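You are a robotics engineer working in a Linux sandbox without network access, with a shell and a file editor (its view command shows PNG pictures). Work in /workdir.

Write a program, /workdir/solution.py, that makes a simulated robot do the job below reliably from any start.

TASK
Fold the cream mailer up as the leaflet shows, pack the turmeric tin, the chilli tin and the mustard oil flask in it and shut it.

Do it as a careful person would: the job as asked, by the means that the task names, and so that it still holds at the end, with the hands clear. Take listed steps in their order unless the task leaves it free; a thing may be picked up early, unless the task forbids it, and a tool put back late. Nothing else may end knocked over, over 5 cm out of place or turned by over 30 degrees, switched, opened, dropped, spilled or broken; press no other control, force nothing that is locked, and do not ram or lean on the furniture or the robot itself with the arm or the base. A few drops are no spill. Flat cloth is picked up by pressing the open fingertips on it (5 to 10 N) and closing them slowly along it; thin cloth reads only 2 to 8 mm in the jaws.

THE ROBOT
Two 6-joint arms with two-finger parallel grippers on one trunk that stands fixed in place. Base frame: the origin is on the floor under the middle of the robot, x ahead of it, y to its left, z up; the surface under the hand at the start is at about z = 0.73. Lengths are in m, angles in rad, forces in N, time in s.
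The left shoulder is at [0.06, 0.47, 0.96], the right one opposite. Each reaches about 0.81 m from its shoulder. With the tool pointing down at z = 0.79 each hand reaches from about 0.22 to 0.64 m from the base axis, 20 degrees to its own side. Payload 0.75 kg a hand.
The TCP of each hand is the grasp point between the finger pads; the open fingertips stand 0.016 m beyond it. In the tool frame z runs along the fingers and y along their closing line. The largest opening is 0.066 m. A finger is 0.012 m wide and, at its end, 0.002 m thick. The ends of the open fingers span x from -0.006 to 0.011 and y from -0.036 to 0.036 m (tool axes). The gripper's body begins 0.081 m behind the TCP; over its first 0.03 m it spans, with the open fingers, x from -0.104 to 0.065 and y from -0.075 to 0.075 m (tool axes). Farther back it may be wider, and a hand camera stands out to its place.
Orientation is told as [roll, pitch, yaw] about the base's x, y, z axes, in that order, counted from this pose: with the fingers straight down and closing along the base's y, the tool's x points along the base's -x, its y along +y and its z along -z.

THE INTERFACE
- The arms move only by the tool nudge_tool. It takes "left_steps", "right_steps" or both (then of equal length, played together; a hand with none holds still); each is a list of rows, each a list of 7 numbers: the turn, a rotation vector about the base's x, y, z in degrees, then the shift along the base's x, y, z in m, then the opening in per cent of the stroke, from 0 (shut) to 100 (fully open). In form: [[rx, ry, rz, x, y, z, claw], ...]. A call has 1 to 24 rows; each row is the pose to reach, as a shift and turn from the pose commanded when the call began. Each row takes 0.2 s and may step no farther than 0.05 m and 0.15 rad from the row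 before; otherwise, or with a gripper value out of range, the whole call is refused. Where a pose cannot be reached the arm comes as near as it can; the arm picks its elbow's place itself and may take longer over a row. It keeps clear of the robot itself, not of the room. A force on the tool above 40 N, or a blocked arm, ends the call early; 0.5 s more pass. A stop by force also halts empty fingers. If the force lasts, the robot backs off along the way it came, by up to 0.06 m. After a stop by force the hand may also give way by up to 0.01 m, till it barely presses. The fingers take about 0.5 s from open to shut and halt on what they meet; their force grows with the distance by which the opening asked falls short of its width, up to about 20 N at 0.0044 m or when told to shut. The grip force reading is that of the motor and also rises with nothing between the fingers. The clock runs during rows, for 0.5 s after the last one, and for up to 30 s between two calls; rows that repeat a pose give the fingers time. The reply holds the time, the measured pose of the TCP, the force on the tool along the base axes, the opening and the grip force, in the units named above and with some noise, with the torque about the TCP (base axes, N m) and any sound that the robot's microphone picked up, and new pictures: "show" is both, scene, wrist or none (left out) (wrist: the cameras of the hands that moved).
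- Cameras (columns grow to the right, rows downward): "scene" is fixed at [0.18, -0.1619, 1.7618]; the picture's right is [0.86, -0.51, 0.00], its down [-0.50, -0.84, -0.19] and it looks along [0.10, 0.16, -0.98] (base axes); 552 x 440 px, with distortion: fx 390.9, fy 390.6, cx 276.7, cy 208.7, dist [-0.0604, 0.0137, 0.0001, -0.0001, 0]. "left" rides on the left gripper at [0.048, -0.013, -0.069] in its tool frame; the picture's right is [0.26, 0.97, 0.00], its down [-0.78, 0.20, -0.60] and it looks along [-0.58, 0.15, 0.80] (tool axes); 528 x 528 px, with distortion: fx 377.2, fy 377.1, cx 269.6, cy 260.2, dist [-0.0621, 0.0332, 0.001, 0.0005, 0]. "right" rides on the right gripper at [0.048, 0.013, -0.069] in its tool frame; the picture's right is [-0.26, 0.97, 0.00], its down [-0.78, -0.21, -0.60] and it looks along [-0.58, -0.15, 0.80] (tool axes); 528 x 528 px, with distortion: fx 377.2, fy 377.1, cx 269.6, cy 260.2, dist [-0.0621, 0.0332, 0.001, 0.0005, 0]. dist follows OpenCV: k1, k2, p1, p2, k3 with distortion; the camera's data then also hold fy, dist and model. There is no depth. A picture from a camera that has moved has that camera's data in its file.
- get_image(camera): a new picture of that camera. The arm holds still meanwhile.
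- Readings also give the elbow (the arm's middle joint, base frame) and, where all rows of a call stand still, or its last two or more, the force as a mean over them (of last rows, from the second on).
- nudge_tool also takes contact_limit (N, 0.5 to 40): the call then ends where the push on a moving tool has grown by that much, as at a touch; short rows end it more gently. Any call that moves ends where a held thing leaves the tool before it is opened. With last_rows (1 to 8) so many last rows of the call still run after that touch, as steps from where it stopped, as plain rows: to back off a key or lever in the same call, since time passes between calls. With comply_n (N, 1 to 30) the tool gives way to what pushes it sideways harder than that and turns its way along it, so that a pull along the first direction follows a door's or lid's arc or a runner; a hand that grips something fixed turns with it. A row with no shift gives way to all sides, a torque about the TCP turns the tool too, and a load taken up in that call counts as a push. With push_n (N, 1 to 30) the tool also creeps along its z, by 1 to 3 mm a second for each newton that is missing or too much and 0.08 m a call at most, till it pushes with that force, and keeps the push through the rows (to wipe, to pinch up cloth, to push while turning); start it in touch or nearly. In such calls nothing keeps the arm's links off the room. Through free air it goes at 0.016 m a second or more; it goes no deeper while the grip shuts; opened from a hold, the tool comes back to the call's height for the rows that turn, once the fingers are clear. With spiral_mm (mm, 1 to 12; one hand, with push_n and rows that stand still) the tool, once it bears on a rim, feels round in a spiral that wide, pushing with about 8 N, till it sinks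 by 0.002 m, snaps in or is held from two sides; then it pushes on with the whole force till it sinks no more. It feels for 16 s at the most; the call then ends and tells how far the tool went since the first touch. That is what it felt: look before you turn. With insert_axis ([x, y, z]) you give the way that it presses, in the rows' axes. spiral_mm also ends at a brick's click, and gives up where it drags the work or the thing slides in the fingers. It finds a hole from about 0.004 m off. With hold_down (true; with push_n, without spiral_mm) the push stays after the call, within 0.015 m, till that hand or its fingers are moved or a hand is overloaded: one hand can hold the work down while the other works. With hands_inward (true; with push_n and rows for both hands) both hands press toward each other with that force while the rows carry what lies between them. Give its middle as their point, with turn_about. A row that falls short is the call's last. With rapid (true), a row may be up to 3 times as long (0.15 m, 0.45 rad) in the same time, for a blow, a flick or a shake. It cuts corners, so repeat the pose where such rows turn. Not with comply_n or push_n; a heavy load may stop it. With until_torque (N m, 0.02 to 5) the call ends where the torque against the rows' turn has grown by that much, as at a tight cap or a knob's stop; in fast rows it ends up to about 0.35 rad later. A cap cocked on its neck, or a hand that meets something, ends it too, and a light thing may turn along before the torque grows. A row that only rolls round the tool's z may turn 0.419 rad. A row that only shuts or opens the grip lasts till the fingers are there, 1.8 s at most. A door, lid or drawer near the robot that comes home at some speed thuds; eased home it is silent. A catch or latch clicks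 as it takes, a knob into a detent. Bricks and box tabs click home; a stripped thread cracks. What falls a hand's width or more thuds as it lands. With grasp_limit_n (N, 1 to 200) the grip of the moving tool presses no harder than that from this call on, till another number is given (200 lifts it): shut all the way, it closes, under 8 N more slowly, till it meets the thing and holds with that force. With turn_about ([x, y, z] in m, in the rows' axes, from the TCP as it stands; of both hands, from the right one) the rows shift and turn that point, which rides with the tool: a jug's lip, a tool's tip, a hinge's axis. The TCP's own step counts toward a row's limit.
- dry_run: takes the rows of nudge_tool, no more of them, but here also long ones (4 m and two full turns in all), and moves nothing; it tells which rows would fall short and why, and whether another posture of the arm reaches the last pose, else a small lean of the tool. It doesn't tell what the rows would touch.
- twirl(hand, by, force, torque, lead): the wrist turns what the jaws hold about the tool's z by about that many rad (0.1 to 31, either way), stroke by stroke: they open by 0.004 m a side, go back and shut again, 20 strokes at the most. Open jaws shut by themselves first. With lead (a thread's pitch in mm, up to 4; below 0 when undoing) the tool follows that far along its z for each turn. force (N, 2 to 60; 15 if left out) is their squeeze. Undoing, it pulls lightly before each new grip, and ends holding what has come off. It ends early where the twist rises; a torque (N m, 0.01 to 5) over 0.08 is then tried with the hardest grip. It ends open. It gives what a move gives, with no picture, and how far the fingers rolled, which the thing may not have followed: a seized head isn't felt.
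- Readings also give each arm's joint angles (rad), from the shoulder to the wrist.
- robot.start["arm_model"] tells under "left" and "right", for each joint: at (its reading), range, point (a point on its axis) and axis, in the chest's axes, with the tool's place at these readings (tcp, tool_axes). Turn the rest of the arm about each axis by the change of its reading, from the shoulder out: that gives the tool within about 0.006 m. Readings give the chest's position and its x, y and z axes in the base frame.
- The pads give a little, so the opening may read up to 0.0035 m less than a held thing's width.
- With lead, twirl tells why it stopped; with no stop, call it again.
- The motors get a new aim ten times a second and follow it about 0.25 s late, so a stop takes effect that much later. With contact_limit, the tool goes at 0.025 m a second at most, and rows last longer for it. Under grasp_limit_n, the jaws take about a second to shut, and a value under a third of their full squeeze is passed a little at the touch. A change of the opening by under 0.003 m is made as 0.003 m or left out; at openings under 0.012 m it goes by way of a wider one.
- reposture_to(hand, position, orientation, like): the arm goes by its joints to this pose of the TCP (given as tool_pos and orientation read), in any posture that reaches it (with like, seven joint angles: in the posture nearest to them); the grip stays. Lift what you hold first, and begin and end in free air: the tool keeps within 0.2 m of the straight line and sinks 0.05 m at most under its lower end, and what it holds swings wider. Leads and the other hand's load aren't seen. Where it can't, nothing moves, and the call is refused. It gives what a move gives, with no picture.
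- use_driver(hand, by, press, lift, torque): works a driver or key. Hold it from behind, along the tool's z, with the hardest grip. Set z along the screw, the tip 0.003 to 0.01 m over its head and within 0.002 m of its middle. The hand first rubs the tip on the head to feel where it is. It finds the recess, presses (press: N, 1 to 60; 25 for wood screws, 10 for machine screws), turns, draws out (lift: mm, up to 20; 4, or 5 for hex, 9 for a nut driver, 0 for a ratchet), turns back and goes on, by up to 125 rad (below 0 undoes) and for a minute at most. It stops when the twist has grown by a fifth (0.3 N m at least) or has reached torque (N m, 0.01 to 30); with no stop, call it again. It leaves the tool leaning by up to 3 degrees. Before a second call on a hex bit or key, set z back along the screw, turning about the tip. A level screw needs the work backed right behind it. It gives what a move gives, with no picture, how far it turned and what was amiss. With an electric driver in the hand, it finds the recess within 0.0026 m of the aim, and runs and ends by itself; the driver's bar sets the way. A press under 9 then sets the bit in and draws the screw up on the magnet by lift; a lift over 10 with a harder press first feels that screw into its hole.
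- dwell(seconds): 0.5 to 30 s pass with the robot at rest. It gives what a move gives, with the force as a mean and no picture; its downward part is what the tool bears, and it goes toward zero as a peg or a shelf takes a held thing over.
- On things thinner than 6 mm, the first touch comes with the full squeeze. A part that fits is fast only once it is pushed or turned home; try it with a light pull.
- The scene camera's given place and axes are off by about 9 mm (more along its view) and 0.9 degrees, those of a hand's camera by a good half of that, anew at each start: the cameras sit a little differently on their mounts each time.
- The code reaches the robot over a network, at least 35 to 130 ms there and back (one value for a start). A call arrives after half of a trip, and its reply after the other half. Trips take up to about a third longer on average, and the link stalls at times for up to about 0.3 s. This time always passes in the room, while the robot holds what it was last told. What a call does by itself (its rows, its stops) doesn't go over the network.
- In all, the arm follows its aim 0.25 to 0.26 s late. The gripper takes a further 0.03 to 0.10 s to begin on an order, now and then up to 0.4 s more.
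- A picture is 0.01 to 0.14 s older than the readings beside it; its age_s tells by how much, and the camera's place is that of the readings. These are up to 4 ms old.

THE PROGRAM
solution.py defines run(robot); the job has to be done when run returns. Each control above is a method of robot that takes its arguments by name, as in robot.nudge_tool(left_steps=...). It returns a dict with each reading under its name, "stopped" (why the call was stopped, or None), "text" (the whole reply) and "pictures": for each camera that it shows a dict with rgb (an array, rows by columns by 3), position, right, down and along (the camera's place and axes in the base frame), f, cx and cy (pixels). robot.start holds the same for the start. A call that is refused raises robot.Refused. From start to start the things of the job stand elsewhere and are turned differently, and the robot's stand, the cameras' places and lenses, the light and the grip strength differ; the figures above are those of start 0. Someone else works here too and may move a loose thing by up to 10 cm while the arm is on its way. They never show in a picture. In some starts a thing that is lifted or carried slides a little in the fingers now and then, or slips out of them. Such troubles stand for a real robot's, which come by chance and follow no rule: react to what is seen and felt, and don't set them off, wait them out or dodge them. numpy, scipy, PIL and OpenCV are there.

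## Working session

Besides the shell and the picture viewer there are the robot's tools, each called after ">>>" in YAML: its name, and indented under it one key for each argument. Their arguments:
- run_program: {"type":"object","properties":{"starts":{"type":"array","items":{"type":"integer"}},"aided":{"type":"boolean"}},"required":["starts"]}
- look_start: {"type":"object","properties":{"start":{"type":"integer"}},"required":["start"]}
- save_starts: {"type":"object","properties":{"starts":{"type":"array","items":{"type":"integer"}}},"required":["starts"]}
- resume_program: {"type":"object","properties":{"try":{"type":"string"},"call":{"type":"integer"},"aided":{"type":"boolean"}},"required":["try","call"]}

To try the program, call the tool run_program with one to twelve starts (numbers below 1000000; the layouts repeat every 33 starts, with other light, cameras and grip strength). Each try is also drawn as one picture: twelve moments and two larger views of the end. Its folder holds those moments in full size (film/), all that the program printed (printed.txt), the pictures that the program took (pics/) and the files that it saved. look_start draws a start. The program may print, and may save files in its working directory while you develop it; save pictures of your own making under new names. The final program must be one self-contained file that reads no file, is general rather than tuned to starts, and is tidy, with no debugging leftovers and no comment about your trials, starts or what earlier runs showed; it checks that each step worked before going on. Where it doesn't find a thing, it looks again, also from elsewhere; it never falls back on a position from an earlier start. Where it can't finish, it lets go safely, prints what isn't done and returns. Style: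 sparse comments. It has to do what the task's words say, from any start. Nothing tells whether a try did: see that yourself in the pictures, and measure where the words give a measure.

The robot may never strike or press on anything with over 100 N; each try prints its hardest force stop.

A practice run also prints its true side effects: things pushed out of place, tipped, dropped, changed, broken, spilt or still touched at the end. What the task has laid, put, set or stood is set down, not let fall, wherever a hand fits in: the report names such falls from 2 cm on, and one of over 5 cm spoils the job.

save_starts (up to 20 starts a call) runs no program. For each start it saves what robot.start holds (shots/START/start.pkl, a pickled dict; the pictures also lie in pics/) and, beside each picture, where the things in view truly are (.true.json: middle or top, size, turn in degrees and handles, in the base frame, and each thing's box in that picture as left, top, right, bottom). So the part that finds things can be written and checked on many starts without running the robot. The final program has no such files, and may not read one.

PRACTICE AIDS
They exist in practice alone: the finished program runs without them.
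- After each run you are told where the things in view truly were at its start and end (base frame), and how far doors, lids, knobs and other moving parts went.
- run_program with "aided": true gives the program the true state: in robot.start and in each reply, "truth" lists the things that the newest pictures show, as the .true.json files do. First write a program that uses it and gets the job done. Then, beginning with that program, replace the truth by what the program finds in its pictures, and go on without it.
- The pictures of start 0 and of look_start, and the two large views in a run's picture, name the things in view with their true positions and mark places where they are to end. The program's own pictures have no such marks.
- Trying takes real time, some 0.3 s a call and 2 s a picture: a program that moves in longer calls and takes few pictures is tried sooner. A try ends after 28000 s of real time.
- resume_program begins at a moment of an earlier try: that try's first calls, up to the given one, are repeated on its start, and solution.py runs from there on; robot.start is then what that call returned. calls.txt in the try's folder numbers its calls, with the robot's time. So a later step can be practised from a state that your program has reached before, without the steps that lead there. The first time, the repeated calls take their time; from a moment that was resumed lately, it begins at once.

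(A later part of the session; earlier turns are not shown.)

```bash
cd /workdir; cat dev/a_core.py dev/b_cal.py dev/c_box.py
```

```text
"""Fold a roll-end mailer, pack two tins and a flask in it and shut it.

Lengths are in mm and angles in degrees, except for joint angles and at the robot's interface.
"""
import itertools
import re
from collections import Counter, namedtuple

import cv2
import numpy as np
from scipy.optimize import least_squares
from scipy.spatial.transform import Rotation

D = np.pi / 180
HANDS = ('left', 'right')
SIDE = {'left': 1, 'right': -1}
OTHER = {'left': 'right', 'right': 'left'}
DOWN = np.diag([-1., 1., -1.])
STROKE = 66.
FINGER = np.array([(-1.5, 0, 15.5), (8.5, 0, 15.5), (-1.5, 1.8, 15.5), (8.5, 1.8, 15.5),
                   (-24, 2, -42), (30, 2, -42), (-24, 23, -42), (30, 23, -42)])
BOARD_Z = 742.
CARD = 1.5


class Trouble(Exception):
    pass


# ---------------------------------------------------------------- geometry

def vec(*v):
    return np.array(v, float)


def unit(v):
    return v / (np.linalg.norm(v, axis=-1, keepdims=True) + 1e-12)


def sin(a):
    return np.sin(a * D)


def cos(a):
    return np.cos(a * D)


def rx(a):
    c, s = cos(a), sin(a)
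    return np.array([[1, 0, 0], [0, c, -s], [0, s, c]])


def ry(a):
    c, s = cos(a), sin(a)
    return np.array([[c, 0, s], [0, 1, 0], [-s, 0, c]])


def rz(a):
    c, s = cos(a), sin(a)
    return np.array([[c, -s, 0], [s, c, 0], [0, 0, 1]])


def turn(v):
    return cv2.Rodrigues(np.asarray(v, float) * D)[0]


def turn_of(R):
    return Rotation.from_matrix(R).as_rotvec() / D


def shifted(pose, x):
    return pose[0] + x[:3], turn(x[3:6]) @ pose[1]


def lean(azimuth, tilt, spin=0):
    """Fingers down, spun about the vertical, then leaning so that they point toward the azimuth."""
    return rz(azimuth) @ ry(-tilt) @ rz(spin - azimuth) @ DOWN


# ---------------------------------------------------------------- arms

UPPER, FORE, WRIST = vec(59.5, 0, 300), 300., 199.8
Q_LOW = vec(-3.05, -1.81, 0.04, -3.05, -1.83, -3.05)
Q_HIGH = vec(3.05, 1.22, 3.10, 3.05, 2.19, 3.05)
STIFFNESS = vec(150, 250, 230, 40, 130, 10)
ARM_SPREAD = np.r_[[1.5] * 6, [6.] * 3, [.5] * 3, 4, 4, 1.5, .4, .4]


def shoulder(hand):
    return vec(60, 470 * SIDE[hand], 960)


def forward(hand, q):
    s, a = -SIDE[hand], q / D
    A = rz(s * a[0]) @ ry(a[1])
    B = A @ ry(a[2])
    R = B @ rz(s * a[3]) @ ry(a[4]) @ rz(s * a[5])
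    return shoulder(hand) + A @ UPPER + B[:, 2] * FORE + R[:, 2] * WRIST, R


def inverse(hand, p, R):
    s = -SIDE[hand]
    w = p - R[:, 2] * WRIST - shoulder(hand)
    upper, crank = np.linalg.norm(UPPER), np.arctan2(UPPER[0], UPPER[2])
    c = (w @ w - upper ** 2 - FORE ** 2) / (2 * upper * FORE)
    if abs(c) > 1:
        return None
    bend, waist = np.arccos(c), np.arctan2(w[1], w[0])
    lift = np.arctan2(np.hypot(w[0], w[1]), w[2]) - np.arctan2(FORE * np.sin(bend), upper + FORE * c) - crank
    M = (rz(waist / D) @ ry((lift + bend + crank) / D)).T @ R
    return vec(s * waist, lift, bend + crank, s * np.arctan2(M[1, 2], M[0, 2]),
               np.arccos(np.clip(M[2, 2], -1, 1)), s * np.arctan2(M[2, 1], -M[2, 0]))


def sag_and_play(q):
    """How far each joint rests off its command under gravity, and the half width of its friction band."""
    lift, fore = q[1], q[1] + q[2]
    hand = np.sin(fore) * np.cos(q[4]) + np.cos(fore) * np.sin(q[4]) * np.cos(q[3])
    elbow = 3.43 * np.sin(fore) + .79 * hand
    torque = elbow + 5.97 * np.sin(lift) + .99 * np.cos(lift)
    sag = vec(0, .21 * torque - .05, .25 + .025 * elbow, 0, .12 * hand, 0)
    return sag * D, vec(.17, .41 + .1 * torque, .4, .18, .27, .19) * D


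class Arm:
    """One arm with its calibration: joint offsets, camera mount and foot."""

    def __init__(self, hand, start):
        self.hand = hand
        p, R = self.read_pose(start)
        c, Rc = given_pose(start['pictures'][hand])
        self.mount = R.T @ (c - p), R.T @ Rc
        self.cal = np.zeros(17)
        self.command, self.anchored = None, False
        self.heading = np.zeros(6)
        self.update(start)
        self.goal, self.load = self.q, np.zeros(6)
        self.claw, self.push, self.finger = self.gap, np.zeros(3), 0

    def read_pose(self, reply):
        R = Rotation.from_euler('xyz', reply[self.hand + '_orientation']).as_matrix() @ DOWN
        return 1000 * vec(*reply[self.hand + '_tool_pos']), R

    def update(self, reply):
        q = vec(*reply[self.hand + '_joint angles'])[[0, 1, 3, 4, 5, 6]]
        fine = inverse(self.hand, *self.read_pose(reply))
        self.q = (q + fine) / 2 if fine is not None and np.abs(fine - q).max() < .006 else q
        self.gap = 1000 * reply[self.hand + '_finger_gap']
        self.force = vec(*reply[self.hand + '_force'])

    def halt(self):
        """After a stop the robot commands the pose that keeps the arm where it is; that is known only roughly."""
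        self.command = Pose(*forward(self.hand, self.q - .85 * sag_and_play(self.q)[0]), self.gap)
        self.anchored = False

    def stand(self):
        self.halt()
        self.goal, self.push, self.heading, self.load = self.q, np.zeros(3), np.zeros(6), np.zeros(6)

    def pose(self, q=None, cal=None):
        cal = self.cal if cal is None else cal
        p, R = forward(self.hand, (self.q if q is None else q) + cal[:6] * D)
        foot, o = turn([cal[15], cal[16], 0]), shoulder(self.hand)
        return o + foot @ (p - o) + cal[12:15], foot @ R

    def camera(self, q=None, cal=None):
        p, R = self.pose(q, cal)
        c, Rc = shifted(self.mount, (self.cal if cal is None else cal)[6:12])
        return p + R @ c, R @ Rc

    def solve(self, p, R):
        foot, o = turn([self.cal[15], self.cal[16], 0]), shoulder(self.hand)
        q = inverse(self.hand, o + foot.T @ (p - self.cal[12:15] - o), foot.T @ R)
        if q is None:
            return None
        q = q - self.cal[:6] * D
        return q if (q > Q_LOW + .03).all() and (q < Q_HIGH - .03).all() and q[2] > .36 else None

    def reach(self, pose):
        """The joints for a pose; at the limit of its reach the hand leans a little about the fingertip."""
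        tip = tip_point(pose.gap, pose.finger)
        axis = unit(np.cross(pose.R[:, 2], pose.p - shoulder(self.hand)))
        for angle in np.arange(0, 10.1, .5):
            R = turn(axis * angle) @ pose.R
            q = self.solve(pose.p + (pose.R - R) @ tip, R)
            if q is not None:
                return q
        raise Trouble(f'the {self.hand} hand cannot reach its place')

    def give(self, q, point, force):
        """The joints' deflection under a force that the hand exerts at a point."""
        p, R = self.pose(q)
        local = R.T @ (point - p)
        moved = [self.pose(q + dq) for dq in np.eye(6) * 1e-4]
        return np.array([(m[0] + m[1] @ local - point) @ force for m in moved]) * 10 / STIFFNESS

    def drive(self, q, load=np.zeros(6)):
        """The joint command that brings the soft joints to q: their friction opposes motion and a growing load."""
        sag, play = sag_and_play(q)
        sign = np.sign(load)
        growth = np.maximum(np.abs(load) - np.maximum(sign * self.load, 0), 0)
        self.heading = np.clip(self.heading + (q - self.goal + sign * growth) / (.12 * D), -1, 1)
        self.goal, self.load = q, load
        return q + load - sag + .9 * play * self.heading

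    def order(self, q, pose):
        """The pose to command so that the hand comes to the given one, with the push that it asks for."""
        load = self.give(q, pose.p + pose.R @ tip_point(pose.gap, pose.finger), pose.push) if pose.push.any() else np.zeros(6)
        self.claw, self.push, self.finger = pose.gap, pose.push, pose.finger
        return Pose(*forward(self.hand, self.drive(q, load)), pose.gap)


# ---------------------------------------------------------------- cameras

def given_pose(pic):
    u, _, vt = np.linalg.svd(np.array([pic['right'], pic['down'], pic['along']], float).T)
    return 1000 * vec(*pic['position']), u @ vt


class View:
    """A picture, its colours balanced on the blue board, with the camera's pose and the hand's that carries it."""

    def __init__(self, pic, pose, q=None, hand=None):
        self.rgb = np.ascontiguousarray(pic['rgb'])
        self.soft = cv2.GaussianBlur(self.rgb.astype(np.float32), (0, 0), .7)
        board = self.soft[is_blue(self.soft)]
        if len(board) > 5000:
            self.soft *= vec(85, 102, 121) / np.percentile(board, 65, axis=0)
        self.K = np.array([[pic['f'], 0, pic['cx']], [0, pic.get('fy', pic['f']), pic['cy']], [0, 0, 1.]])
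        self.dist = vec(*pic.get('dist', [0] * 5))
        self.size = vec(*self.rgb.shape[1::-1])
        self.pose, self.q, self.hand = pose, q, hand

    def project(self, P, pose=None):
        c, R = self.pose if pose is None else pose
        X = (P - c) @ R
        z = np.maximum(X[..., 2], .1)
        x, y = X[..., 0] / z, X[..., 1] / z
        k1, k2, p1, p2, k3 = self.dist
        r2 = np.minimum(x * x + y * y, 2.)
        g = 1 + r2 * (k1 + r2 * (k2 + r2 * k3))
        u = x * g + 2 * p1 * np.clip(x * y, -2, 2) + p2 * (r2 + 2 * np.minimum(x * x, 2))
        v = y * g + 2 * p2 * np.clip(x * y, -2, 2) + p1 * (r2 + 2 * np.minimum(y * y, 2))
        return np.stack([u, v], -1) * self.K[[0, 1], [0, 1]] + self.K[:2, 2]

    def on_plane(self, uv, z):
        n = cv2.undistortPoints(np.array(uv, float).reshape(-1, 1, 2), self.K, self.dist).reshape(-1, 2)
        rays = np.c_[n, np.ones(len(n))] @ self.pose[1].T
        return self.pose[0] + rays * ((z - self.pose[0][2]) / rays[:, 2])[:, None]

    def sample(self, uv, image=None):
        uv = np.clip(uv, -1e4, 1e4).astype(np.float32)
        return cv2.remap(self.soft if image is None else image, uv[..., 0], uv[..., 1], cv2.INTER_LINEAR)

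    def inside(self, uv, margin=6):
        return ((uv > margin) & (uv < self.size - 1 - margin)).all(-1)

    def covered(self):
        """Where the robot hides the view: the fingers of the camera's own hand, or else whatever is dark."""
        if self.hand is None:
            dark = ((self.soft.max(-1) < 75) & ~is_blue(self.soft)).astype(np.uint8)
            return cv2.dilate(cv2.morphologyEx(dark, cv2.MORPH_OPEN, np.ones((4, 4))), np.ones((7, 7))) > 0
        mask = np.zeros(self.soft.shape[:2], np.uint8)
        for finger in (1, -1):
            outline = np.linspace(FINGER[:4], FINGER[4:], 12).reshape(-1, 3) + [0, self.hand.gap / 2, 0]
            uv = self.project(self.hand.p + outline * [1, finger, 1] @ self.hand.R.T)
            cv2.fillConvexPoly(mask, cv2.convexHull(np.clip(uv, -2e3, 2e3).astype(np.int32)), 1)
        return cv2.dilate(mask, np.ones((17, 17))) > 0

    def mask(self, corners):
        """The part of the picture that shows a patch of the board's plane."""
        grid = np.mgrid[1.5:self.size[1]:4, 1.5:self.size[0]:4]
        points = self.on_plane(grid[::-1].reshape(2, -1).T, BOARD_Z)[:, None, :2] - corners
        edges = np.roll(corners, -1, 0) - corners
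        sides = points[..., 0] * edges[:, 1] - points[..., 1] * edges[:, 0]
        within = ((sides > 0).all(1) | (sides < 0).all(1)).reshape(grid.shape[1:])
        return cv2.resize(within.astype(np.float32), self.rgb.shape[1::-1])

    def from_above(self, xs, ys, z):
        X, Y = np.meshgrid(xs, ys, indexing='ij')
        return self.sample(self.project(np.stack([X, Y, np.full(X.shape, z)], -1)))


def is_blue(c):
    return (c[..., 2] > 1.15 * c[..., 0]) & (c[..., 2] > 32)


def is_cream(c):
    return (c[..., 0] > .97 * c[..., 2]) & (c[..., 0] > 90) & (c[..., 2] > .6 * c[..., 0])


# ---------------------------------------------------------------- the flat blank

HALF_BLANK = np.array([
    (-103.1, 10.5), (-103.1, 89), (-101.6, 89.2), (-100.2, 110.4), (-85.7, 135.5), (-57.1, 135.5), (-53.6, 132),
    (-53.1, 91), (-52, 91), (-52, 145), (-49, 145.2), (-46, 198.4), (46, 198.4), (49, 145.2), (52, 145), (52, 91),
    (53.1, 91), (53.6, 132), (57.1, 135.5), (85.7, 135.5), (100.2, 110.4), (101.6, 89.2), (103, 89), (105.2, 82.1),
    (107.6, 93.9), (116.3, 105.2), (129, 115.9), (147.4, 126.8), (183.3, 126.8), (198.5, 83.8), (202.9, 84),
    (202.9, 78.7), (231.9, 78.8), (239.5, 75.6), (246.5, 69.8), (249.4, 60.3), (249.4, 0)])
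BLANK = np.r_[HALF_BLANK, HALF_BLANK[::-1] * [1, -1]]


def blank_edges():
    points, normals = [], []
    for i in (0, 2, 3, 4, 9, 10, 11, 12, 13, 18, 19, 20, 24, 25, 26, 27, 28, 31, 32, 33, 34, 35):
        if i in (9, 13):
            continue
        a, b = HALF_BLANK[i], HALF_BLANK[i + 1]
        length, t = np.linalg.norm(b - a), unit(b - a)
        for d in np.arange(3, length - 2, 4.):
            for s in (1, -1):
                points.append([*((a + t * d) * [1, s]), 0])
                normals.append([-t[1], t[0] * s, 0])
    return np.array(points), np.array(normals)


def match_blank(view, centre, reach, yaws):
    """Coarse place (x, y, yaw) of the flat blank in the view, with the share of it that was seen."""
    step = 3.
    xs = centre[0] + np.arange(-140 - reach, 290 + reach, step)
    ys = centre[1] + np.arange(-240 - reach, 240 + reach, step)
    top = view.from_above(xs, ys, BOARD_Z + CARD)
    seen = is_cream(top).astype(np.float32) - is_blue(top)
    best = (-1, None)
    for yaw in yaws:
        shape = np.zeros((int(430 / step), int(480 / step)), np.uint8)
        corners = (BLANK @ rz(yaw)[:2, :2].T + [140, 240]) / step
        cv2.fillPoly(shape, [np.round(corners[:, ::-1] * 16).astype(np.int32)], 1, shift=4)
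        ring = cv2.dilate(shape, np.ones((9, 9), np.uint8)) - shape
        rim = shape - cv2.erode(shape, np.ones((9, 9), np.uint8))
        pattern = rim.astype(np.float32) - ring
        _, score, _, (j, i) = cv2.minMaxLoc(cv2.matchTemplate(seen, pattern, cv2.TM_CCORR) / np.abs(pattern).sum())
        if score > best[0]:
            best = score, vec(xs[i] + 140, ys[j] + 240, yaw)
    return best


def find_board(view, place):
    """The corners of the blue board on which the blank lies."""
    xs, ys = place[0] + np.arange(-250, 450, 2.), place[1] + np.arange(-550, 550, 2.)
    top = view.from_above(xs, ys, BOARD_Z)
    blue = cv2.morphologyEx((is_blue(top) & (top[..., 2] > 70)).astype(np.uint8), cv2.MORPH_OPEN, np.ones((7, 7)))
    _, parts, stats, _ = cv2.connectedComponentsWithStats(blue)
    large = np.isin(parts, 1 + np.flatnonzero(stats[1:, 4] > 600)).astype(np.uint8)
    return cv2.boxPoints(cv2.minAreaRect(cv2.findNonZero(large)))[:, ::-1] * 2 + [xs[0], ys[0]]


def edge_profiles(view, pose, P, along, out, reach):
    uv = view.project(P, pose)
    t = unit(view.project(P + along, pose) - uv)
    n = np.c_[t[:, 1], -t[:, 0]]
    n *= np.where(((view.project(P + out, pose) - uv) * n).sum(1) < 0, -1, 1)[:, None]
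    d = np.arange(-reach - 5, reach + 5.01, .5)
    return uv, n, d, view.sample(uv[:, None] + n[:, None] * d[None, :, None])


def peak(d, slope, score):
    i, k = np.arange(len(score)), np.clip(score.argmax(1), 1, len(d) - 2)
    a, b, c = slope[i, k - 1], slope[i, k], slope[i, k + 1]
    return d[k] + .5 * np.clip((a - c) / (2 * (a - 2 * b + c) - 1e-9), -1, 1), score[i, k]


def fit_camera(view, place):
    """The camera's pose from the outline of the blank that lies at place, and the pose's information matrix."""
    P, N = blank_edges()
    P, N = P @ rz(place[2]).T + [place[0], place[1], BOARD_Z + CARD], N @ rz(place[2]).T
    pose = view.pose
    for reach in (20, 14, 8, 4, 3, 2):
        uv, n, d, colour = edge_profiles(view, pose, P, np.cross([0, 0, 1], N), N, reach)
        slope = -np.gradient(colour[..., 0], axis=1) * 2
        wanted = np.zeros(slope.shape, bool)
        wanted[:, 10:-10] = is_blue(colour)[:, 20:] & is_cream(colour)[:, 4:-16]
        offset, strength = peak(d, slope, slope * wanted)
        ok = (strength > 8) & view.inside(uv)
        if ok.sum() < 40:
            return None
        found = (uv + n * offset[:, None])[ok]
        for _ in range(3):
            e, *others = [((view.project(P[ok], shifted(pose, x)) - found) * n[ok]).sum(1)
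                          for x in np.r_[np.zeros((1, 6)), np.eye(6) * .01]]
            J = (np.array(others) - e).T / .01
            w = 1 / (1 + (e / max(.4, reach / 5)) ** 2)
            H = J.T @ (J * w[:, None]) + np.diag([.1] * 3 + [.3] * 3) * (reach ** 2 / 4 if reach > 4 else .01)
            pose = shifted(pose, -np.linalg.solve(H, J.T @ (w * e)))
    return (pose, H / .4 ** 2) if np.median(np.abs(e)) < .5 else None


def locate_camera(view, place, reach):
    score, seen = match_blank(view, place, reach, place[2] + np.arange(-8, 9, 2))
    if score < .08:
        return None
    R = rz(place[2] - seen[2])
    view.pose = R @ (view.pose[0] - [*seen[:2], 0]) + [*place[:2], 0], R @ view.pose[1]
    return fit_camera(view, place)


# ---------------------------------------------------------------- motion

def tip_point(gap, finger):
    """Middle of a fingertip's inner edge in the tool frame; finger is +1 or -1, or 0 for between the two."""
    return vec(3.5, finger * gap / 2, 15.5)


Pose = namedtuple('Pose', 'p R gap push finger', defaults=(STROKE, np.zeros(3), 0))


def at(tip, R, gap=0., finger=0, push=(0, 0, 0)):
    return Pose(tip - R @ tip_point(gap, finger), R, gap, vec(*push), finger)


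def between(a, b, u):
    p, gap, push, finger = (a[i] + (b[i] - a[i]) * u for i in (0, 2, 3, 4))
    return Pose(p, turn(turn_of(b.R @ a.R.T) * u) @ a.R, gap, push, finger)


class Robot:
    def __init__(self, robot):
        self.robot = robot
        self.arms = {h: Arm(h, robot.start) for h in HANDS}
        self.scene_pose = given_pose(robot.start['pictures']['scene'])
        self.reply = robot.start
        self.heard = ''

    def call(self, control, **arguments):
        try:
            self.take(getattr(self.robot, control)(**arguments))
        except self.robot.Refused as refusal:
            for arm in self.arms.values():
                arm.stand()
            raise Trouble(f'the robot refused a move: {refusal}')

    def take(self, reply):
        self.reply = reply
        for arm in self.arms.values():
            arm.update(reply)
        self.heard += ' '.join(line for line in reply['text'].split('\n') if line.startswith('heard'))

    def aimed(self, hand):
        arm = self.arms[hand]
        return Pose(*arm.pose(arm.goal), arm.claw, arm.push, arm.finger)

    def anchor(self, hand, pose):
        """Move by the joints to an absolute pose, which makes the commanded pose known."""
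        arm = self.arms[hand]
        q = arm.reach(pose)
        arm.goal, arm.push = arm.q, np.zeros(3)
        drive = arm.drive(q)
        p, R = forward(hand, drive)
        self.call('reposture_to', hand=hand, position=(p / 1000).tolist(), like=np.insert(drive, 2, 0).tolist(),
                  orientation=Rotation.from_matrix(R @ DOWN).as_euler('xyz').tolist())
        arm.command, arm.anchored = Pose(p, R, arm.claw), True

    def swing(self, hand, pose):
        """The way to a pose by the joints, which takes the wrist round on the side that is free."""
        arm = self.arms[hand]
        q = arm.reach(pose)
        n = int(np.ceil(np.abs(q - arm.goal).max() / .5 + .01))
        start = self.aimed(hand)
        return [between(start, pose, u)._replace(R=arm.pose(arm.goal + (q - arm.goal) * u)[1])
                for u in np.arange(1, n + 1) / n]

    def move(self, speed=100., settle=0, holding=False, **paths):
        """Take the hands through their lists of (position, axes, gap), which are played together."""
        paths = {h: [self.aimed(h)] + (p if isinstance(p, list) else [p]) for h, p in paths.items()}
        count = max(len(p) for p in paths.values())
        rows = {h: [] for h in paths}
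        for i in range(1, count):
            legs = {h: (p[min(i - 1, len(p) - 1)], p[min(i, len(p) - 1)]) for h, p in paths.items()}
            size = max(max(np.linalg.norm(b[0] - a[0]), 4 * np.linalg.norm(turn_of(b[1] @ a[1].T)), abs(b[2] - a[2]) / 2)
                       for a, b in legs.values())
            load = max(np.linalg.norm(b.push) - np.linalg.norm(a.push) for a, b in legs.values())
            n = max(1, int(np.ceil(max(size / (.2 * speed), load / 5) - .05)))
            for h, (a, b) in legs.items():
                rows[h] += [between(a, b, (k + 1) / n) for k in range(n)]
        joints = {h: [self.arms[h].reach(r) for r in rows[h]] for h in rows}
        orders = [{h: self.arms[h].order(joints[h][i], rows[h][i]) for h in rows} for i in range(len(next(iter(rows.values()))))]
        self.play(orders + orders[-1:] * settle, holding)

    def short_steps(self, orders):
        steps = [{h: self.arms[h].command for h in orders[0]}]
        for now in orders:
            last = steps[-1]
            n = 1 + int(max(max(np.linalg.norm(now[h].p - last[h].p) / 49, np.linalg.norm(turn_of(now[h].R @ last[h].R.T)) / 8.5)
                            for h in now))
            steps += [{h: between(last[h], now[h], (k + 1) / n) for h in now} for k in range(n)]
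        return steps[1:]

    def play(self, orders, holding):
        """Run the orders. Card that folds away between the jaws counts as a slip, which matters only while holding."""
        slips = 0
        while orders:
            orders = self.short_steps(orders)
            batch, steps = orders[:24], {}
            for h in batch[0]:
                first, self.arms[h].command = self.arms[h].command, batch[-1][h]
                steps[h + '_steps'] = [[*turn_of(o[h].R @ first.R.T).tolist(), *((o[h].p - first.p) / 1000).tolist(),
                                        float(np.clip(100 * o[h].gap / STROKE, 0, 100))] for o in batch]
            self.call('nudge_tool', **steps)
            why = self.reply['stopped'] or next((line for line in self.reply['text'].split('\n') if re.search(r'\brow \d', line)), '')
            if not why:
                orders = orders[24:]
            elif 'left the tool' in why and not holding and slips < 6:
                slips += 1
                row = re.search(r'row (\d+)', why)
                still = {h: arm.command for h, arm in self.arms.items()}
                orders = [{**still, **o} for o in orders[min(int(row[1]), len(batch)) - 1 if row else 0:]]
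                for arm in self.arms.values():
                    arm.halt()
            else:
                for arm in self.arms.values():
                    arm.stand()
                raise Trouble(f'a move ended early: {why}')

    def wait(self, seconds):
        self.call('dwell', seconds=seconds)

    def look(self, camera):
        pic = self.robot.get_image(camera=camera)['pictures'][camera]
        if camera == 'scene':
            return View(pic, self.scene_pose)
        arm = self.arms[camera]
        c, Rc = given_pose(pic)
        R = Rc @ arm.mount[1].T
        q = inverse(camera, c - R @ arm.mount[0], R)
        q = q if q is not None and np.abs(q - arm.q).max() < .03 else arm.q
        return View(pic, arm.camera(q), q, Pose(*arm.pose(q), arm.gap))


# ---------------------------------------------------------------- calibration

def parked(hand):
    return Pose(vec(300, 360 * SIDE[hand], 970), DOWN)


def looking_at(arm, target, R, distance):
    c, Rc = arm.mount
    return Pose(target - R @ (c + unit(Rc[:, 2] + [.08, -.06 * SIDE[arm.hand], .06]) * distance), R)


def fit_arms(bot, shots, place):
    """Fit both arms' calibrations, and the frame that they share, to camera poses seen from the blank."""
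    floor = np.diag([.2 ** 2] * 3 + [.04 ** 2] * 3)
    weights = [np.linalg.cholesky(np.linalg.inv(np.linalg.inv(H) + floor)).T for _, _, _, H in shots]
    origin = vec(place[0], place[1], 0)

    def moved(pose, x):
        return rz(x[2]) @ (pose[0] - origin) + origin + [x[0], x[1], 0], rz(x[2]) @ pose[1]

    def errors(x):
        cal = {'left': x[:17], 'right': x[17:34]}
        e = [x / np.r_[ARM_SPREAD, ARM_SPREAD, 20, 20, 1.5]]
        for (hand, q, pose, _), w in zip(shots, weights):
            (c, R), (c0, R0) = bot.arms[hand].camera(q, cal[hand]), moved(pose, x[34:])
            e.append(w @ np.r_[c - c0, cv2.Rodrigues(R @ R0.T)[0][:, 0] / D])
        return np.concatenate(e)

    fit = least_squares(errors, np.r_[bot.arms['left'].cal, bot.arms['right'].cal, 0, 0, 0], method='lm',
                        diff_step=None, x_scale=1., max_nfev=400)
    x = fit.x
    bot.arms['left'].cal, bot.arms['right'].cal = x[:17], x[17:34]
    shots[:] = [(hand, q, moved(pose, x[34:]), H) for hand, q, pose, H in shots]
    bot.scene_pose = moved(bot.scene_pose, x[34:])
    return place + x[34:], np.linalg.norm(fit.fun[37:].reshape(-1, 6), axis=1)


def calibrate(bot):
    for h in HANDS:
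        bot.anchor(h, parked(h))
    scene = bot.look('scene')
    score, place = match_blank(scene, vec(350, -50), 210, np.arange(-30, 31, 2))
    seen = fit_camera(scene, place) if score > .3 else None
    if seen is None:
        raise Trouble('the flat mailer was not found')
    bot.scene_pose = seen[0]
    shots = []
    for h in HANDS:
        arm, s = bot.arms[h], SIDE[h]
        for x, y, azimuth, tilt, spin, distance in (
                (20, 90, -90, 30, 0, 260), (20, 70, -90, 5, -90, 250), (20, 110, -50, 5, -45, 210),
                (10, 110, 0, -20, 0, 240), (90, 100, 0, 5, 0, 220), (30, 70, -50, 25, 85, 270), (0, 100, -60, 15, 45, 210)):
            target = vec(place[0] + x, place[1] + y * s, BOARD_Z)
            options = [looking_at(arm, target + [-.5 * k, s * k, 0], lean(azimuth * s, tilt + k / 5, spin * s), distance)
                       for k in (0, 15, 30, 45, 60, 75)]
            options = [o for o in options if arm.solve(o[0] + [8, -8 * s, 0], o[1]) is not None]
            if not options:
                continue
            bot.move(speed=140, settle=2, **{h: options[0]})
            view = bot.look(h)
            seen = locate_camera(view, place, 45)
            if seen is not None:
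                shots.append((h, view.q, *seen))
        bot.move(speed=140, **{h: parked(h)})
    place, misfit = fit_arms(bot, shots, place)
    print('calibration', place, misfit.round(1))
    scene.pose = bot.scene_pose
    return place, scene


# ---------------------------------------------------------------- the mailer

Panel = namedtuple('Panel', 'parent pivot axis outline')


def panels():
    """The blank's panels as they lie flat, with x toward the lid. The base can rock up about its back crease."""
    def both(half):
        return half + [(x, -y) for x, y in half[::-1]]

    found = {
        'base': Panel('board', (51, 0), (0, 1, 0), both([(-51, 91), (51, 91)])),
        'front': Panel('base', (-51, 0), (0, 1, 0), both([(-103.1, 88), (-51, 88)])),
        'back': Panel('base', (51, 0), (0, -1, 0), both([(51, 88), (103, 88)])),
        'lid': Panel('back', (103, 0), (0, -1, 0), both([(103, 82.5), (203, 82.5)])),
        'tuck': Panel('lid', (203, 0), (0, -1, 0),
                      both([(203, 78.7), (231.9, 78.8), (239.5, 75.6), (246.5, 69.8), (249.4, 60.3)]))}
    ear = [(53.1, 88), (53.6, 132), (57.1, 135.5), (85.7, 135.5), (100.2, 110.4), (101.6, 88)]
    wing = [(105.2, 82.5), (107.6, 93.9), (116.3, 105.2), (129, 115.9), (147.4, 126.8), (183.3, 126.8), (198.9, 82.5)]
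    for hand, s in SIDE.items():
        for name, parent, pivot, outline in (
                ('front ear', 'front', 88, [(-x, y) for x, y in ear]),
                ('back ear', 'back', 88, ear),
                ('wing', 'lid', 82.5, wing),
                ('outer', 'base', 91, [(-52, 91), (-52, 143), (52, 143), (52, 91)]),
                ('top', f'{hand} outer', 143, [(-50, 143), (-50, 148), (50, 148), (50, 143)]),
                ('inner', f'{hand} top', 148, [(-49, 148), (-46, 198.4), (46, 198.4), (49, 148)])):
            found[f'{hand} {name}'] = Panel(parent, (0, pivot * s), (s, 0, 0), [(x, y * s) for x, y in outline])
    return found


PANELS = panels()


class Box:
    """Where the mailer lies (x, y, yaw) and how far each of its creases is folded."""

    def __init__(self, place):
        self.place = vec(*place)
        self.folds = dict.fromkeys(PANELS, 0.)
        self.locked = set()

    def frames(self):
        found = {'board': (vec(*self.place[:2], BOARD_Z), rz(self.place[2]))}
        for name, fold in self.folds.items():
            parent, pivot, axis, _ = PANELS[name]
            (p, R), o, T = found[parent], vec(*pivot, 1), rx(fold * axis[0]) if axis[0] else ry(fold * axis[1])
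            found[name] = p + R @ (o - T @ o), R @ T
        return {name: found[name] for name in PANELS}

    def side_folds(self, hand):
        return self.folds[f'{hand} outer'], self.folds[f'{hand} top'] + self.folds[f'{hand} inner']

    def side_edge(self, hand):
        """How far out from its crease, and how high, the free edge of a side wall is."""
        angles = np.cumsum([self.folds[f'{hand} {part}'] for part in ('outer', 'top', 'inner')])
        return cos(angles) @ [52, 5, 50.4], sin(angles) @ [52, 5, 50.4]

    def point(self, x, y, z):
        return rz(self.place[2]) @ vec(x, y, z) + [*self.place[:2], BOARD_Z]

    def local(self, hand, p):
        return (p - self.point(0, 0, 0)) @ rz(self.place[2]) * [1, SIDE[hand], 1]

    def pose(self, hand, tip, slant, gap=0., finger=0, push=(0, 0, 0)):
        """A hand's pose in the mailer's frame, told as for the left hand; the right hand's is its mirror image.

        slant is how far the fingers point off the vertical toward x and toward y, and their spin.
        """
        s, R = SIDE[hand], rz(self.place[2])
        mirror = vec(1, s, 1)
        axes = lean(np.arctan2(slant[1] * s, slant[0]) / D, np.hypot(slant[0], slant[1]), slant[2] * s)
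        return at(self.point(*(mirror * tip)), R @ axes, gap, finger * s, R @ (mirror * push))
```

```bash
cd /workdir; cat dev/d_see.py dev/e_items.py
```

```text
# ---------------------------------------------------------------- seeing the mailer

HINGES = list(PANELS)[1:]
WAYS = 12


def panel_edges():
    """Points along the panels' edges, with their panel, direction and outward way, and each panel's bounding lines."""
    def on_hinge(name, point):
        _, pivot, axis, _ = PANELS[name]
        return abs((point - pivot) @ np.abs(axis[1::-1])) < 2.2

    rows, bounds = [], np.zeros((len(PANELS), 10, 3))
    for k, (name, panel) in enumerate(PANELS.items()):
        corners = vec(*panel.outline)
        for i, (a, b) in enumerate(zip(corners, np.roll(corners, -1, 0))):
            length, t = np.linalg.norm(b - a), unit(b - a)
            out = vec(t[1], -t[0]) * np.sign(vec(t[1], -t[0]) @ (a - corners.mean(0)))
            bounds[k, i] = *out, -out @ a
            if not any(p.parent == name and on_hinge(n, a) and on_hinge(n, b) for n, p in PANELS.items()):
                crease = k > 0 and on_hinge(name, a) and on_hinge(name, b)
                count = max(1, round(length / 5))
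                rows += [(k, crease, *(a + t * length * (j + .5) / count), 1, *t, 0, *out, 0) for j in range(count)]
    rows = np.array(rows)
    return rows[:, 0].astype(int), rows[:, 1] > 0, rows[:, 2:].reshape(-1, 3, 3), bounds


EDGE_PANEL, EDGE_IS_CREASE, EDGE_AXES, BOUNDS = panel_edges()
CORNERS = np.array([[(*panel.outline[min(i, len(panel.outline) - 1)], 1) for i in range(10)] for panel in PANELS.values()])


class Shape:
    """The mailer's panels and edges in the base frame."""

    def __init__(self, box):
        self.p, self.R = map(np.array, zip(*box.frames().values()))
        self.points, self.along, self.out = np.einsum('nij,nkj->kni', self.R[EDGE_PANEL], EDGE_AXES)
        self.points += self.p[EDGE_PANEL]
        self.corners = self.p[:, None] + CORNERS @ self.R.transpose(0, 2, 1)
        folds = np.abs(vec(*box.folds.values()))
        shown = vec(*[not (name in box.locked and 'ear' in name) for name in PANELS])
        self.weight = np.where(EDGE_IS_CREASE, .6 * np.clip(folds / 40 - .25, 0, 1)[EDGE_PANEL], 1) * shown[EDGE_PANEL]

    def hidden(self, eye, points):
        local = (np.r_[[eye], points] - self.p[:, None]) @ self.R
        ray, local = local[:, :1] - local[:, 1:], local[:, 1:]
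        share = (1 - local[..., 2]) / (ray[..., 2] + 1e-9)
        hit = local + ray * share[..., None]
        hit[..., 2] = 1
        within = (BOUNDS @ hit.transpose(0, 2, 1)).max(1) < .5
        return (within & (share < 1) & (share * np.linalg.norm(eye - points, axis=1) > 2.5)).any(0)

    def visible(self, eye):
        """An edge whose cut is turned away from the eye shows the rim of its near face."""
        normal, to_eye = self.R[EDGE_PANEL, :, 2], eye - self.points
        away = ((self.out * to_eye).sum(1) < 0) | EDGE_IS_CREASE
        return self.points + normal * (CARD / 2 * away * np.sign((normal * to_eye).sum(1)))[:, None]


class Sight:
    """What a view shows: where there is card (+1) and board (-1), and how strong an edge runs in each direction."""

    def __init__(self, view, board):
        self.view, self.pose, self.covered = view, view.pose, view.covered()
        red, blue = view.soft[..., 0], view.soft[..., 2]
        card = (red > .97 * blue) & (blue > .52 * red) & (red > 45)
        self.card = (card.astype(np.float32) - is_blue(view.soft)) * ~self.covered * view.mask(board)
        self.worth = 1 if view.hand else 3
        logs = np.log(view.rgb[..., ::2].astype(np.float32) + 15)
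        v, u = np.mgrid[-7:8, -7:8]
        self.edges = []
        for angle in np.arange(WAYS) * 180 / WAYS:
            along, across = u * cos(angle) + v * sin(angle), v * cos(angle) - u * sin(angle)
            kernel = across * np.exp(-along ** 2 / 18 - across ** 2 / 1.3)
            slope = (cv2.filter2D(logs, -1, kernel / (kernel * across).sum()) ** 2).mean(-1)
            self.edges.append(cv2.GaussianBlur(slope / (slope + .05 ** 2), (0, 0), 1.))
        self.edges = np.concatenate(self.edges)

    def strength(self, uv, way):
        return self.view.sample(uv + np.stack([0 * way, way * self.view.size[1]], -1)[:, None], self.edges)

    def trace(self, shape):
        """The edge points that the view should show: their numbers, pixels, steps in pixels and directions."""
        view = self.view
        points = shape.visible(view.pose[0])
        uv = view.project(points)
        k = np.flatnonzero(view.inside(uv) & (shape.weight > 0))
        k = k[~self.covered[uv[k, 1].astype(int), uv[k, 0].astype(int)]]
        k = k[~shape.hidden(view.pose[0], shape.points[k])]
        step = (view.project(points[k] + shape.along[k]) - uv[k]) * 5
        return k, uv[k], step, np.round(np.arctan2(step[:, 1], step[:, 0]) / np.pi * WAYS).astype(int) % WAYS

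    def silhouette(self, shape):
        mask = np.zeros(self.card.shape, np.uint8)
        for outline in np.round(np.clip(self.view.project(shape.corners), -2e3, 2e3) * 16).astype(np.int32):
            cv2.fillConvexPoly(mask, outline, 1, shift=4)
        return mask

    def score(self, shape, slack):
        k, uv, step, way = self.trace(shape)
        total = cv2.sumElems(cv2.copyTo(self.card, self.silhouette(shape)))[0] / 5
        if len(k):
            length, t = np.linalg.norm(step, axis=1), unit(step)
            found = self.strength(uv[:, None] + t[:, None, ::-1] * [1, -1] * vec(-slack, 0, slack)[:, None], way).max(1)
            (u, v), (tu, tv) = uv.T.astype(np.float32), t.T.astype(np.float32)
            i, j = np.nonzero((np.abs(u[:, None] - u) < 9) & (np.abs(v[:, None] - v) < 9))
            du, dv = u[i] - u[j], v[i] - v[j]
            same = ((np.abs(du * tu[j] + dv * tv[j]) < length[j] / 2 + .01) & (np.abs(dv * tu[j] - du * tv[j]) < 2 + slack)
                    & (np.abs(tu[i] * tu[j] + tv[i] * tv[j]) > .95))
            doubles = np.bincount(j, same, len(k))
            total += ((found - .4) * length * shape.weight[k] / np.maximum(doubles, 1)).sum()
        return total * self.worth


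def shift_box(sight, box, reach):
    """Move the mailer to where its outline best covers the card in the scene view."""
    view, start, best = sight.view, box.place, (-np.inf, None)
    card = cv2.copyMakeBorder(sight.card, *[reach] * 4, cv2.BORDER_CONSTANT, value=0)
    middle = view.project(box.point(0, 0, 25))
    for yaw in np.arange(-reach, reach + 1, 3) * .7:
        box.place = start + [0, 0, yaw]
        mask = sight.silhouette(Shape(box))
        x, y, w, h = cv2.boundingRect(mask)
        scores = cv2.matchTemplate(card[y:y + h + 2 * reach, x:x + w + 2 * reach],
                                   mask[y:y + h, x:x + w].astype(np.float32), cv2.TM_CCORR)
        _, score, _, spot = cv2.minMaxLoc(scores)
        if score > best[0]:
            best = score, vec(*view.on_plane(middle + spot - reach, BOARD_Z + 25)[0, :2], box.place[2])
    box.place = best[1]


def support(sights, box, slack=1.5):
    shape = Shape(box)
    return sum(sight.score(shape, slack) for sight in sights)


def climb(sights, box, names, steps):
    """Change the named hinges, or the place if there are none, for as long as the views bear it out better."""
    x = vec(*[box.folds[name] for name in names]) if names else box.place
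    moves = np.eye(len(x)) if names else np.diag([1, 1, .5])
    if names:
        moves = np.r_[moves, moves[:-1] - moves[1:], moves[:-1] - 2 * moves[1:]]

    def score(x):
        if names:
            box.folds.update(zip(names, x))
        else:
            box.place = x
        return support(sights, box)

    best = score(x)
    for step in steps:
        for _ in range(8):
            before = best
            for move in np.r_[moves, -moves] * step:
                if (new := score(x + move)) > best + 2 * step:
                    best, x = new, x + move
            if best == before:
                break
    return score(x)


def choose(sights, box, options):
    """Take that one of the optional angles which, after a little change, the views bear out best."""
    def score(option):
        box.folds.update(option)
        return support(sights, box, 2.5)

    found = []
    for option in sorted(options, key=score)[-3:]:
        box.folds.update(option)
        found.append((climb(sights, box, [name for name in option if name != 'base'], (4, 2)), dict(box.folds)))
    box.folds = max(found, key=lambda f: f[0])[1]


def refine(sights, box, names, reaches):
    """Fit place and hinges to the nearest edges, while each camera may lie a little off its reading."""
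    start = np.r_[box.place, [box.folds[n] for n in names], np.zeros(3 * len(sights))]
    spread = np.r_[10, 10, 4, np.full(len(names), 2.), np.full(3 * len(sights), 1.)]

    def apply(x):
        box.place = x[:3].copy()
        box.folds.update(zip(names, x[3:]))
        for sight, offset in zip(sights, x[3 + len(names):].reshape(-1, 3)):
            sight.view.pose = sight.pose[0] + offset, sight.pose[1]
        return Shape(box)

    x = start.copy()
    for reach in reaches:
        shape, marks = apply(x), []
        for sight in sights:
            k, uv, step, way = sight.trace(shape)
            if not len(k):
                continue
            n, d = unit(step)[:, ::-1] * [1, -1], np.arange(-reach - 1, reach + 1.1, .5)
            profile = sight.strength(uv[:, None] + n[:, None] * d[:, None], way)
            crest = (profile >= np.roll(profile, 1, 1)) & (profile >= np.roll(profile, -1, 1)) & (np.abs(d) <= reach)
            offset, strength = peak(d, profile, profile * crest * np.exp(-.5 * (d / reach) ** 2))
            weight = np.clip(strength - .25, 0, 1) * shape.weight[k] * np.minimum(np.linalg.norm(step, axis=1), 8) / 8
            marks.append((sight.view, k, n, offset, weight / (1 + (2 * offset / reach) ** 2)))
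        if not marks:
            return

        def pixels(shape):
            return np.concatenate([(view.project(shape.points[k]) * n).sum(1) for view, k, n, _, _ in marks])

        now = pixels(shape)
        J = np.array([pixels(apply(x + dx)) - now for dx in np.eye(len(x)) * .01]).T / .01
        offset, weight = (np.concatenate([m[i] for m in marks]) for i in (3, 4))
        x += np.linalg.solve(J.T @ (J * weight[:, None]) + np.diag(spread ** -2.),
                             J.T @ (weight * offset) - (x - start) / spread ** 2)
    apply(x)


def angles_to_try(name):
    if name.endswith('outer'):
        hand = name.split()[0]
        return [{name: a, f'{hand} top': b / 2, f'{hand} inner': b / 2} for a in range(0, 91, 10) for b in range(0, 181, 20)]
    if name == 'back':
        return ([{'base': 0, 'back': a, 'lid': b} for a in range(0, 111, 5) for b in (0, 15)]
                + [{'base': a, 'back': a, 'lid': 0} for a in range(10, 50, 5)])
    return [{name: a} for a in range(-20, 96 if name == 'lid' else 136, 5)]


def fit_box(views, board, box, hoped):
    """Bring the model into line with the views, the scene's last, after an attempt to fold hinges to the hoped angles.

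    Returns the share of the model's outline that is filled with card.
    """
    sights = [Sight(view, board) for view in views]
    found, start = [], (box.place, box.folds)
    for change in ({}, hoped) if hoped else ({},):
        box.place, box.folds = start[0], {**start[1], **change}
        shift_box(sights[-1], box, 51)
        found.append((climb(sights, box, [], (4, 2)), box.place, box.folds))
    _, box.place, box.folds = max(found, key=lambda f: f[0])
    free = [name for name in HINGES if name not in box.locked]
    for _ in range(2):
        for name in hoped:
            if not name.endswith(('top', 'inner')):
                choose(sights, box, angles_to_try(name))
        for chain in (['front'], ['back', 'lid']):
            if box.folds[chain[0]] > 10:
                climb(sights, box, chain, (3, 1.5))
        climb(sights, box, [], (2, 1))
        refine(sights, box, free, (3, 2, 2))
    inside = [sight.card[sight.silhouette(Shape(box)) > 0] for sight in sights]
    return min((card > 0).sum() / ((card != 0).sum() + 20) for card in inside if len(card))


# ---------------------------------------------------------------- seeing the tins and the flask

Item = namedtuple('Item', 'name hand width height slot roll')
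TURMERIC = Item('turmeric tin', 'left', 41, 26, 50, 12)
CHILLI = Item('chilli tin', 'left', 41, 26, -50, -12)
FLASK = Item('mustard oil flask', 'right', 34, 21, 0, 0)
ITEMS = TURMERIC, CHILLI, FLASK
Spot = namedtuple('Spot', 'centre yaw quality')


def read_label(top, outline):
    """The item whose white label a patch in the top view is, its middle, the way that its cap points, and how well it fits."""
    hull = cv2.convexHull(outline)
    area, moments = cv2.contourArea(hull), cv2.moments(hull)
    middle = vec(moments['m10'], moments['m01']) / area
    rim = outline[:, 0] - middle

    def colour(points):
        points = (middle + points).astype(np.float32)
        r, g, b = np.median(cv2.remap(top, points[None, :, 0], points[None, :, 1], cv2.INTER_LINEAR)[0], axis=0)
        return (r - g) / (r + 20), (g - b) / (r + 20), (g - max(r, b)) / (g + 20)

    red, yellow, _ = colour(rim + 2 * unit(rim))
    radius = np.sqrt(area / np.pi)
    bulge = cv2.minEnclosingCircle(hull)[1] - radius
    if bulge < 1.8 and cv2.contourArea(outline) > .8 * area and max(red, yellow) > .15:
        misfit = (bulge + abs(radius - 17.7)) / 2
        return CHILLI if red > 1.3 * yellow else TURMERIC, middle, 0, 1 / (1 + misfit)
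    _, sides, angle = cv2.minAreaRect(hull)
    angle += 90 * (sides[1] > sides[0])
    misfit = np.abs(np.sort(sides) - [22, 40.5]).max()
    if misfit < 5 and area > .85 * np.prod(sides) and yellow > .15:
        ways = [vec(cos(a), sin(a)) for a in (angle, angle + 180)]
        green = [colour(way * np.arange(30, 37.)[:, None])[2] for way in ways]
        if max(green) > .06:
            way = ways[np.argmax(green)]
            return FLASK, middle + 7 * way, np.arctan2(way[0], way[1]) / D, 1 / (1 + misfit / 2)
    return None


def find_items(view, bounds):
    """The items that a view shows within the bounds (x, y), by name."""
    level = BOARD_Z + 24
    xs, ys = (np.arange(*b) for b in bounds)
    top, found = view.from_above(xs, ys, level), {}
    for threshold in (65, 85, 110, 140, 175):
        outlines, tree = cv2.findContours((top.min(-1) > threshold).astype(np.uint8), cv2.RETR_CCOMP, cv2.CHAIN_APPROX_NONE)
        for outline, (_, _, _, parent) in zip(outlines, tree[0] if outlines else []):
            label = read_label(top, outline) if parent < 0 and 600 < cv2.contourArea(outline) < 1350 else None
            if label and (label[0] not in found or label[3] > found[label[0]].quality):
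                item, (j, i), yaw, quality = label
                pixel = view.project(vec(xs[0] + i, ys[0] + j, level))
                found[item] = Spot(view.on_plane(pixel, BOARD_Z + item.height)[0, :2], yaw, quality)
    return found
```

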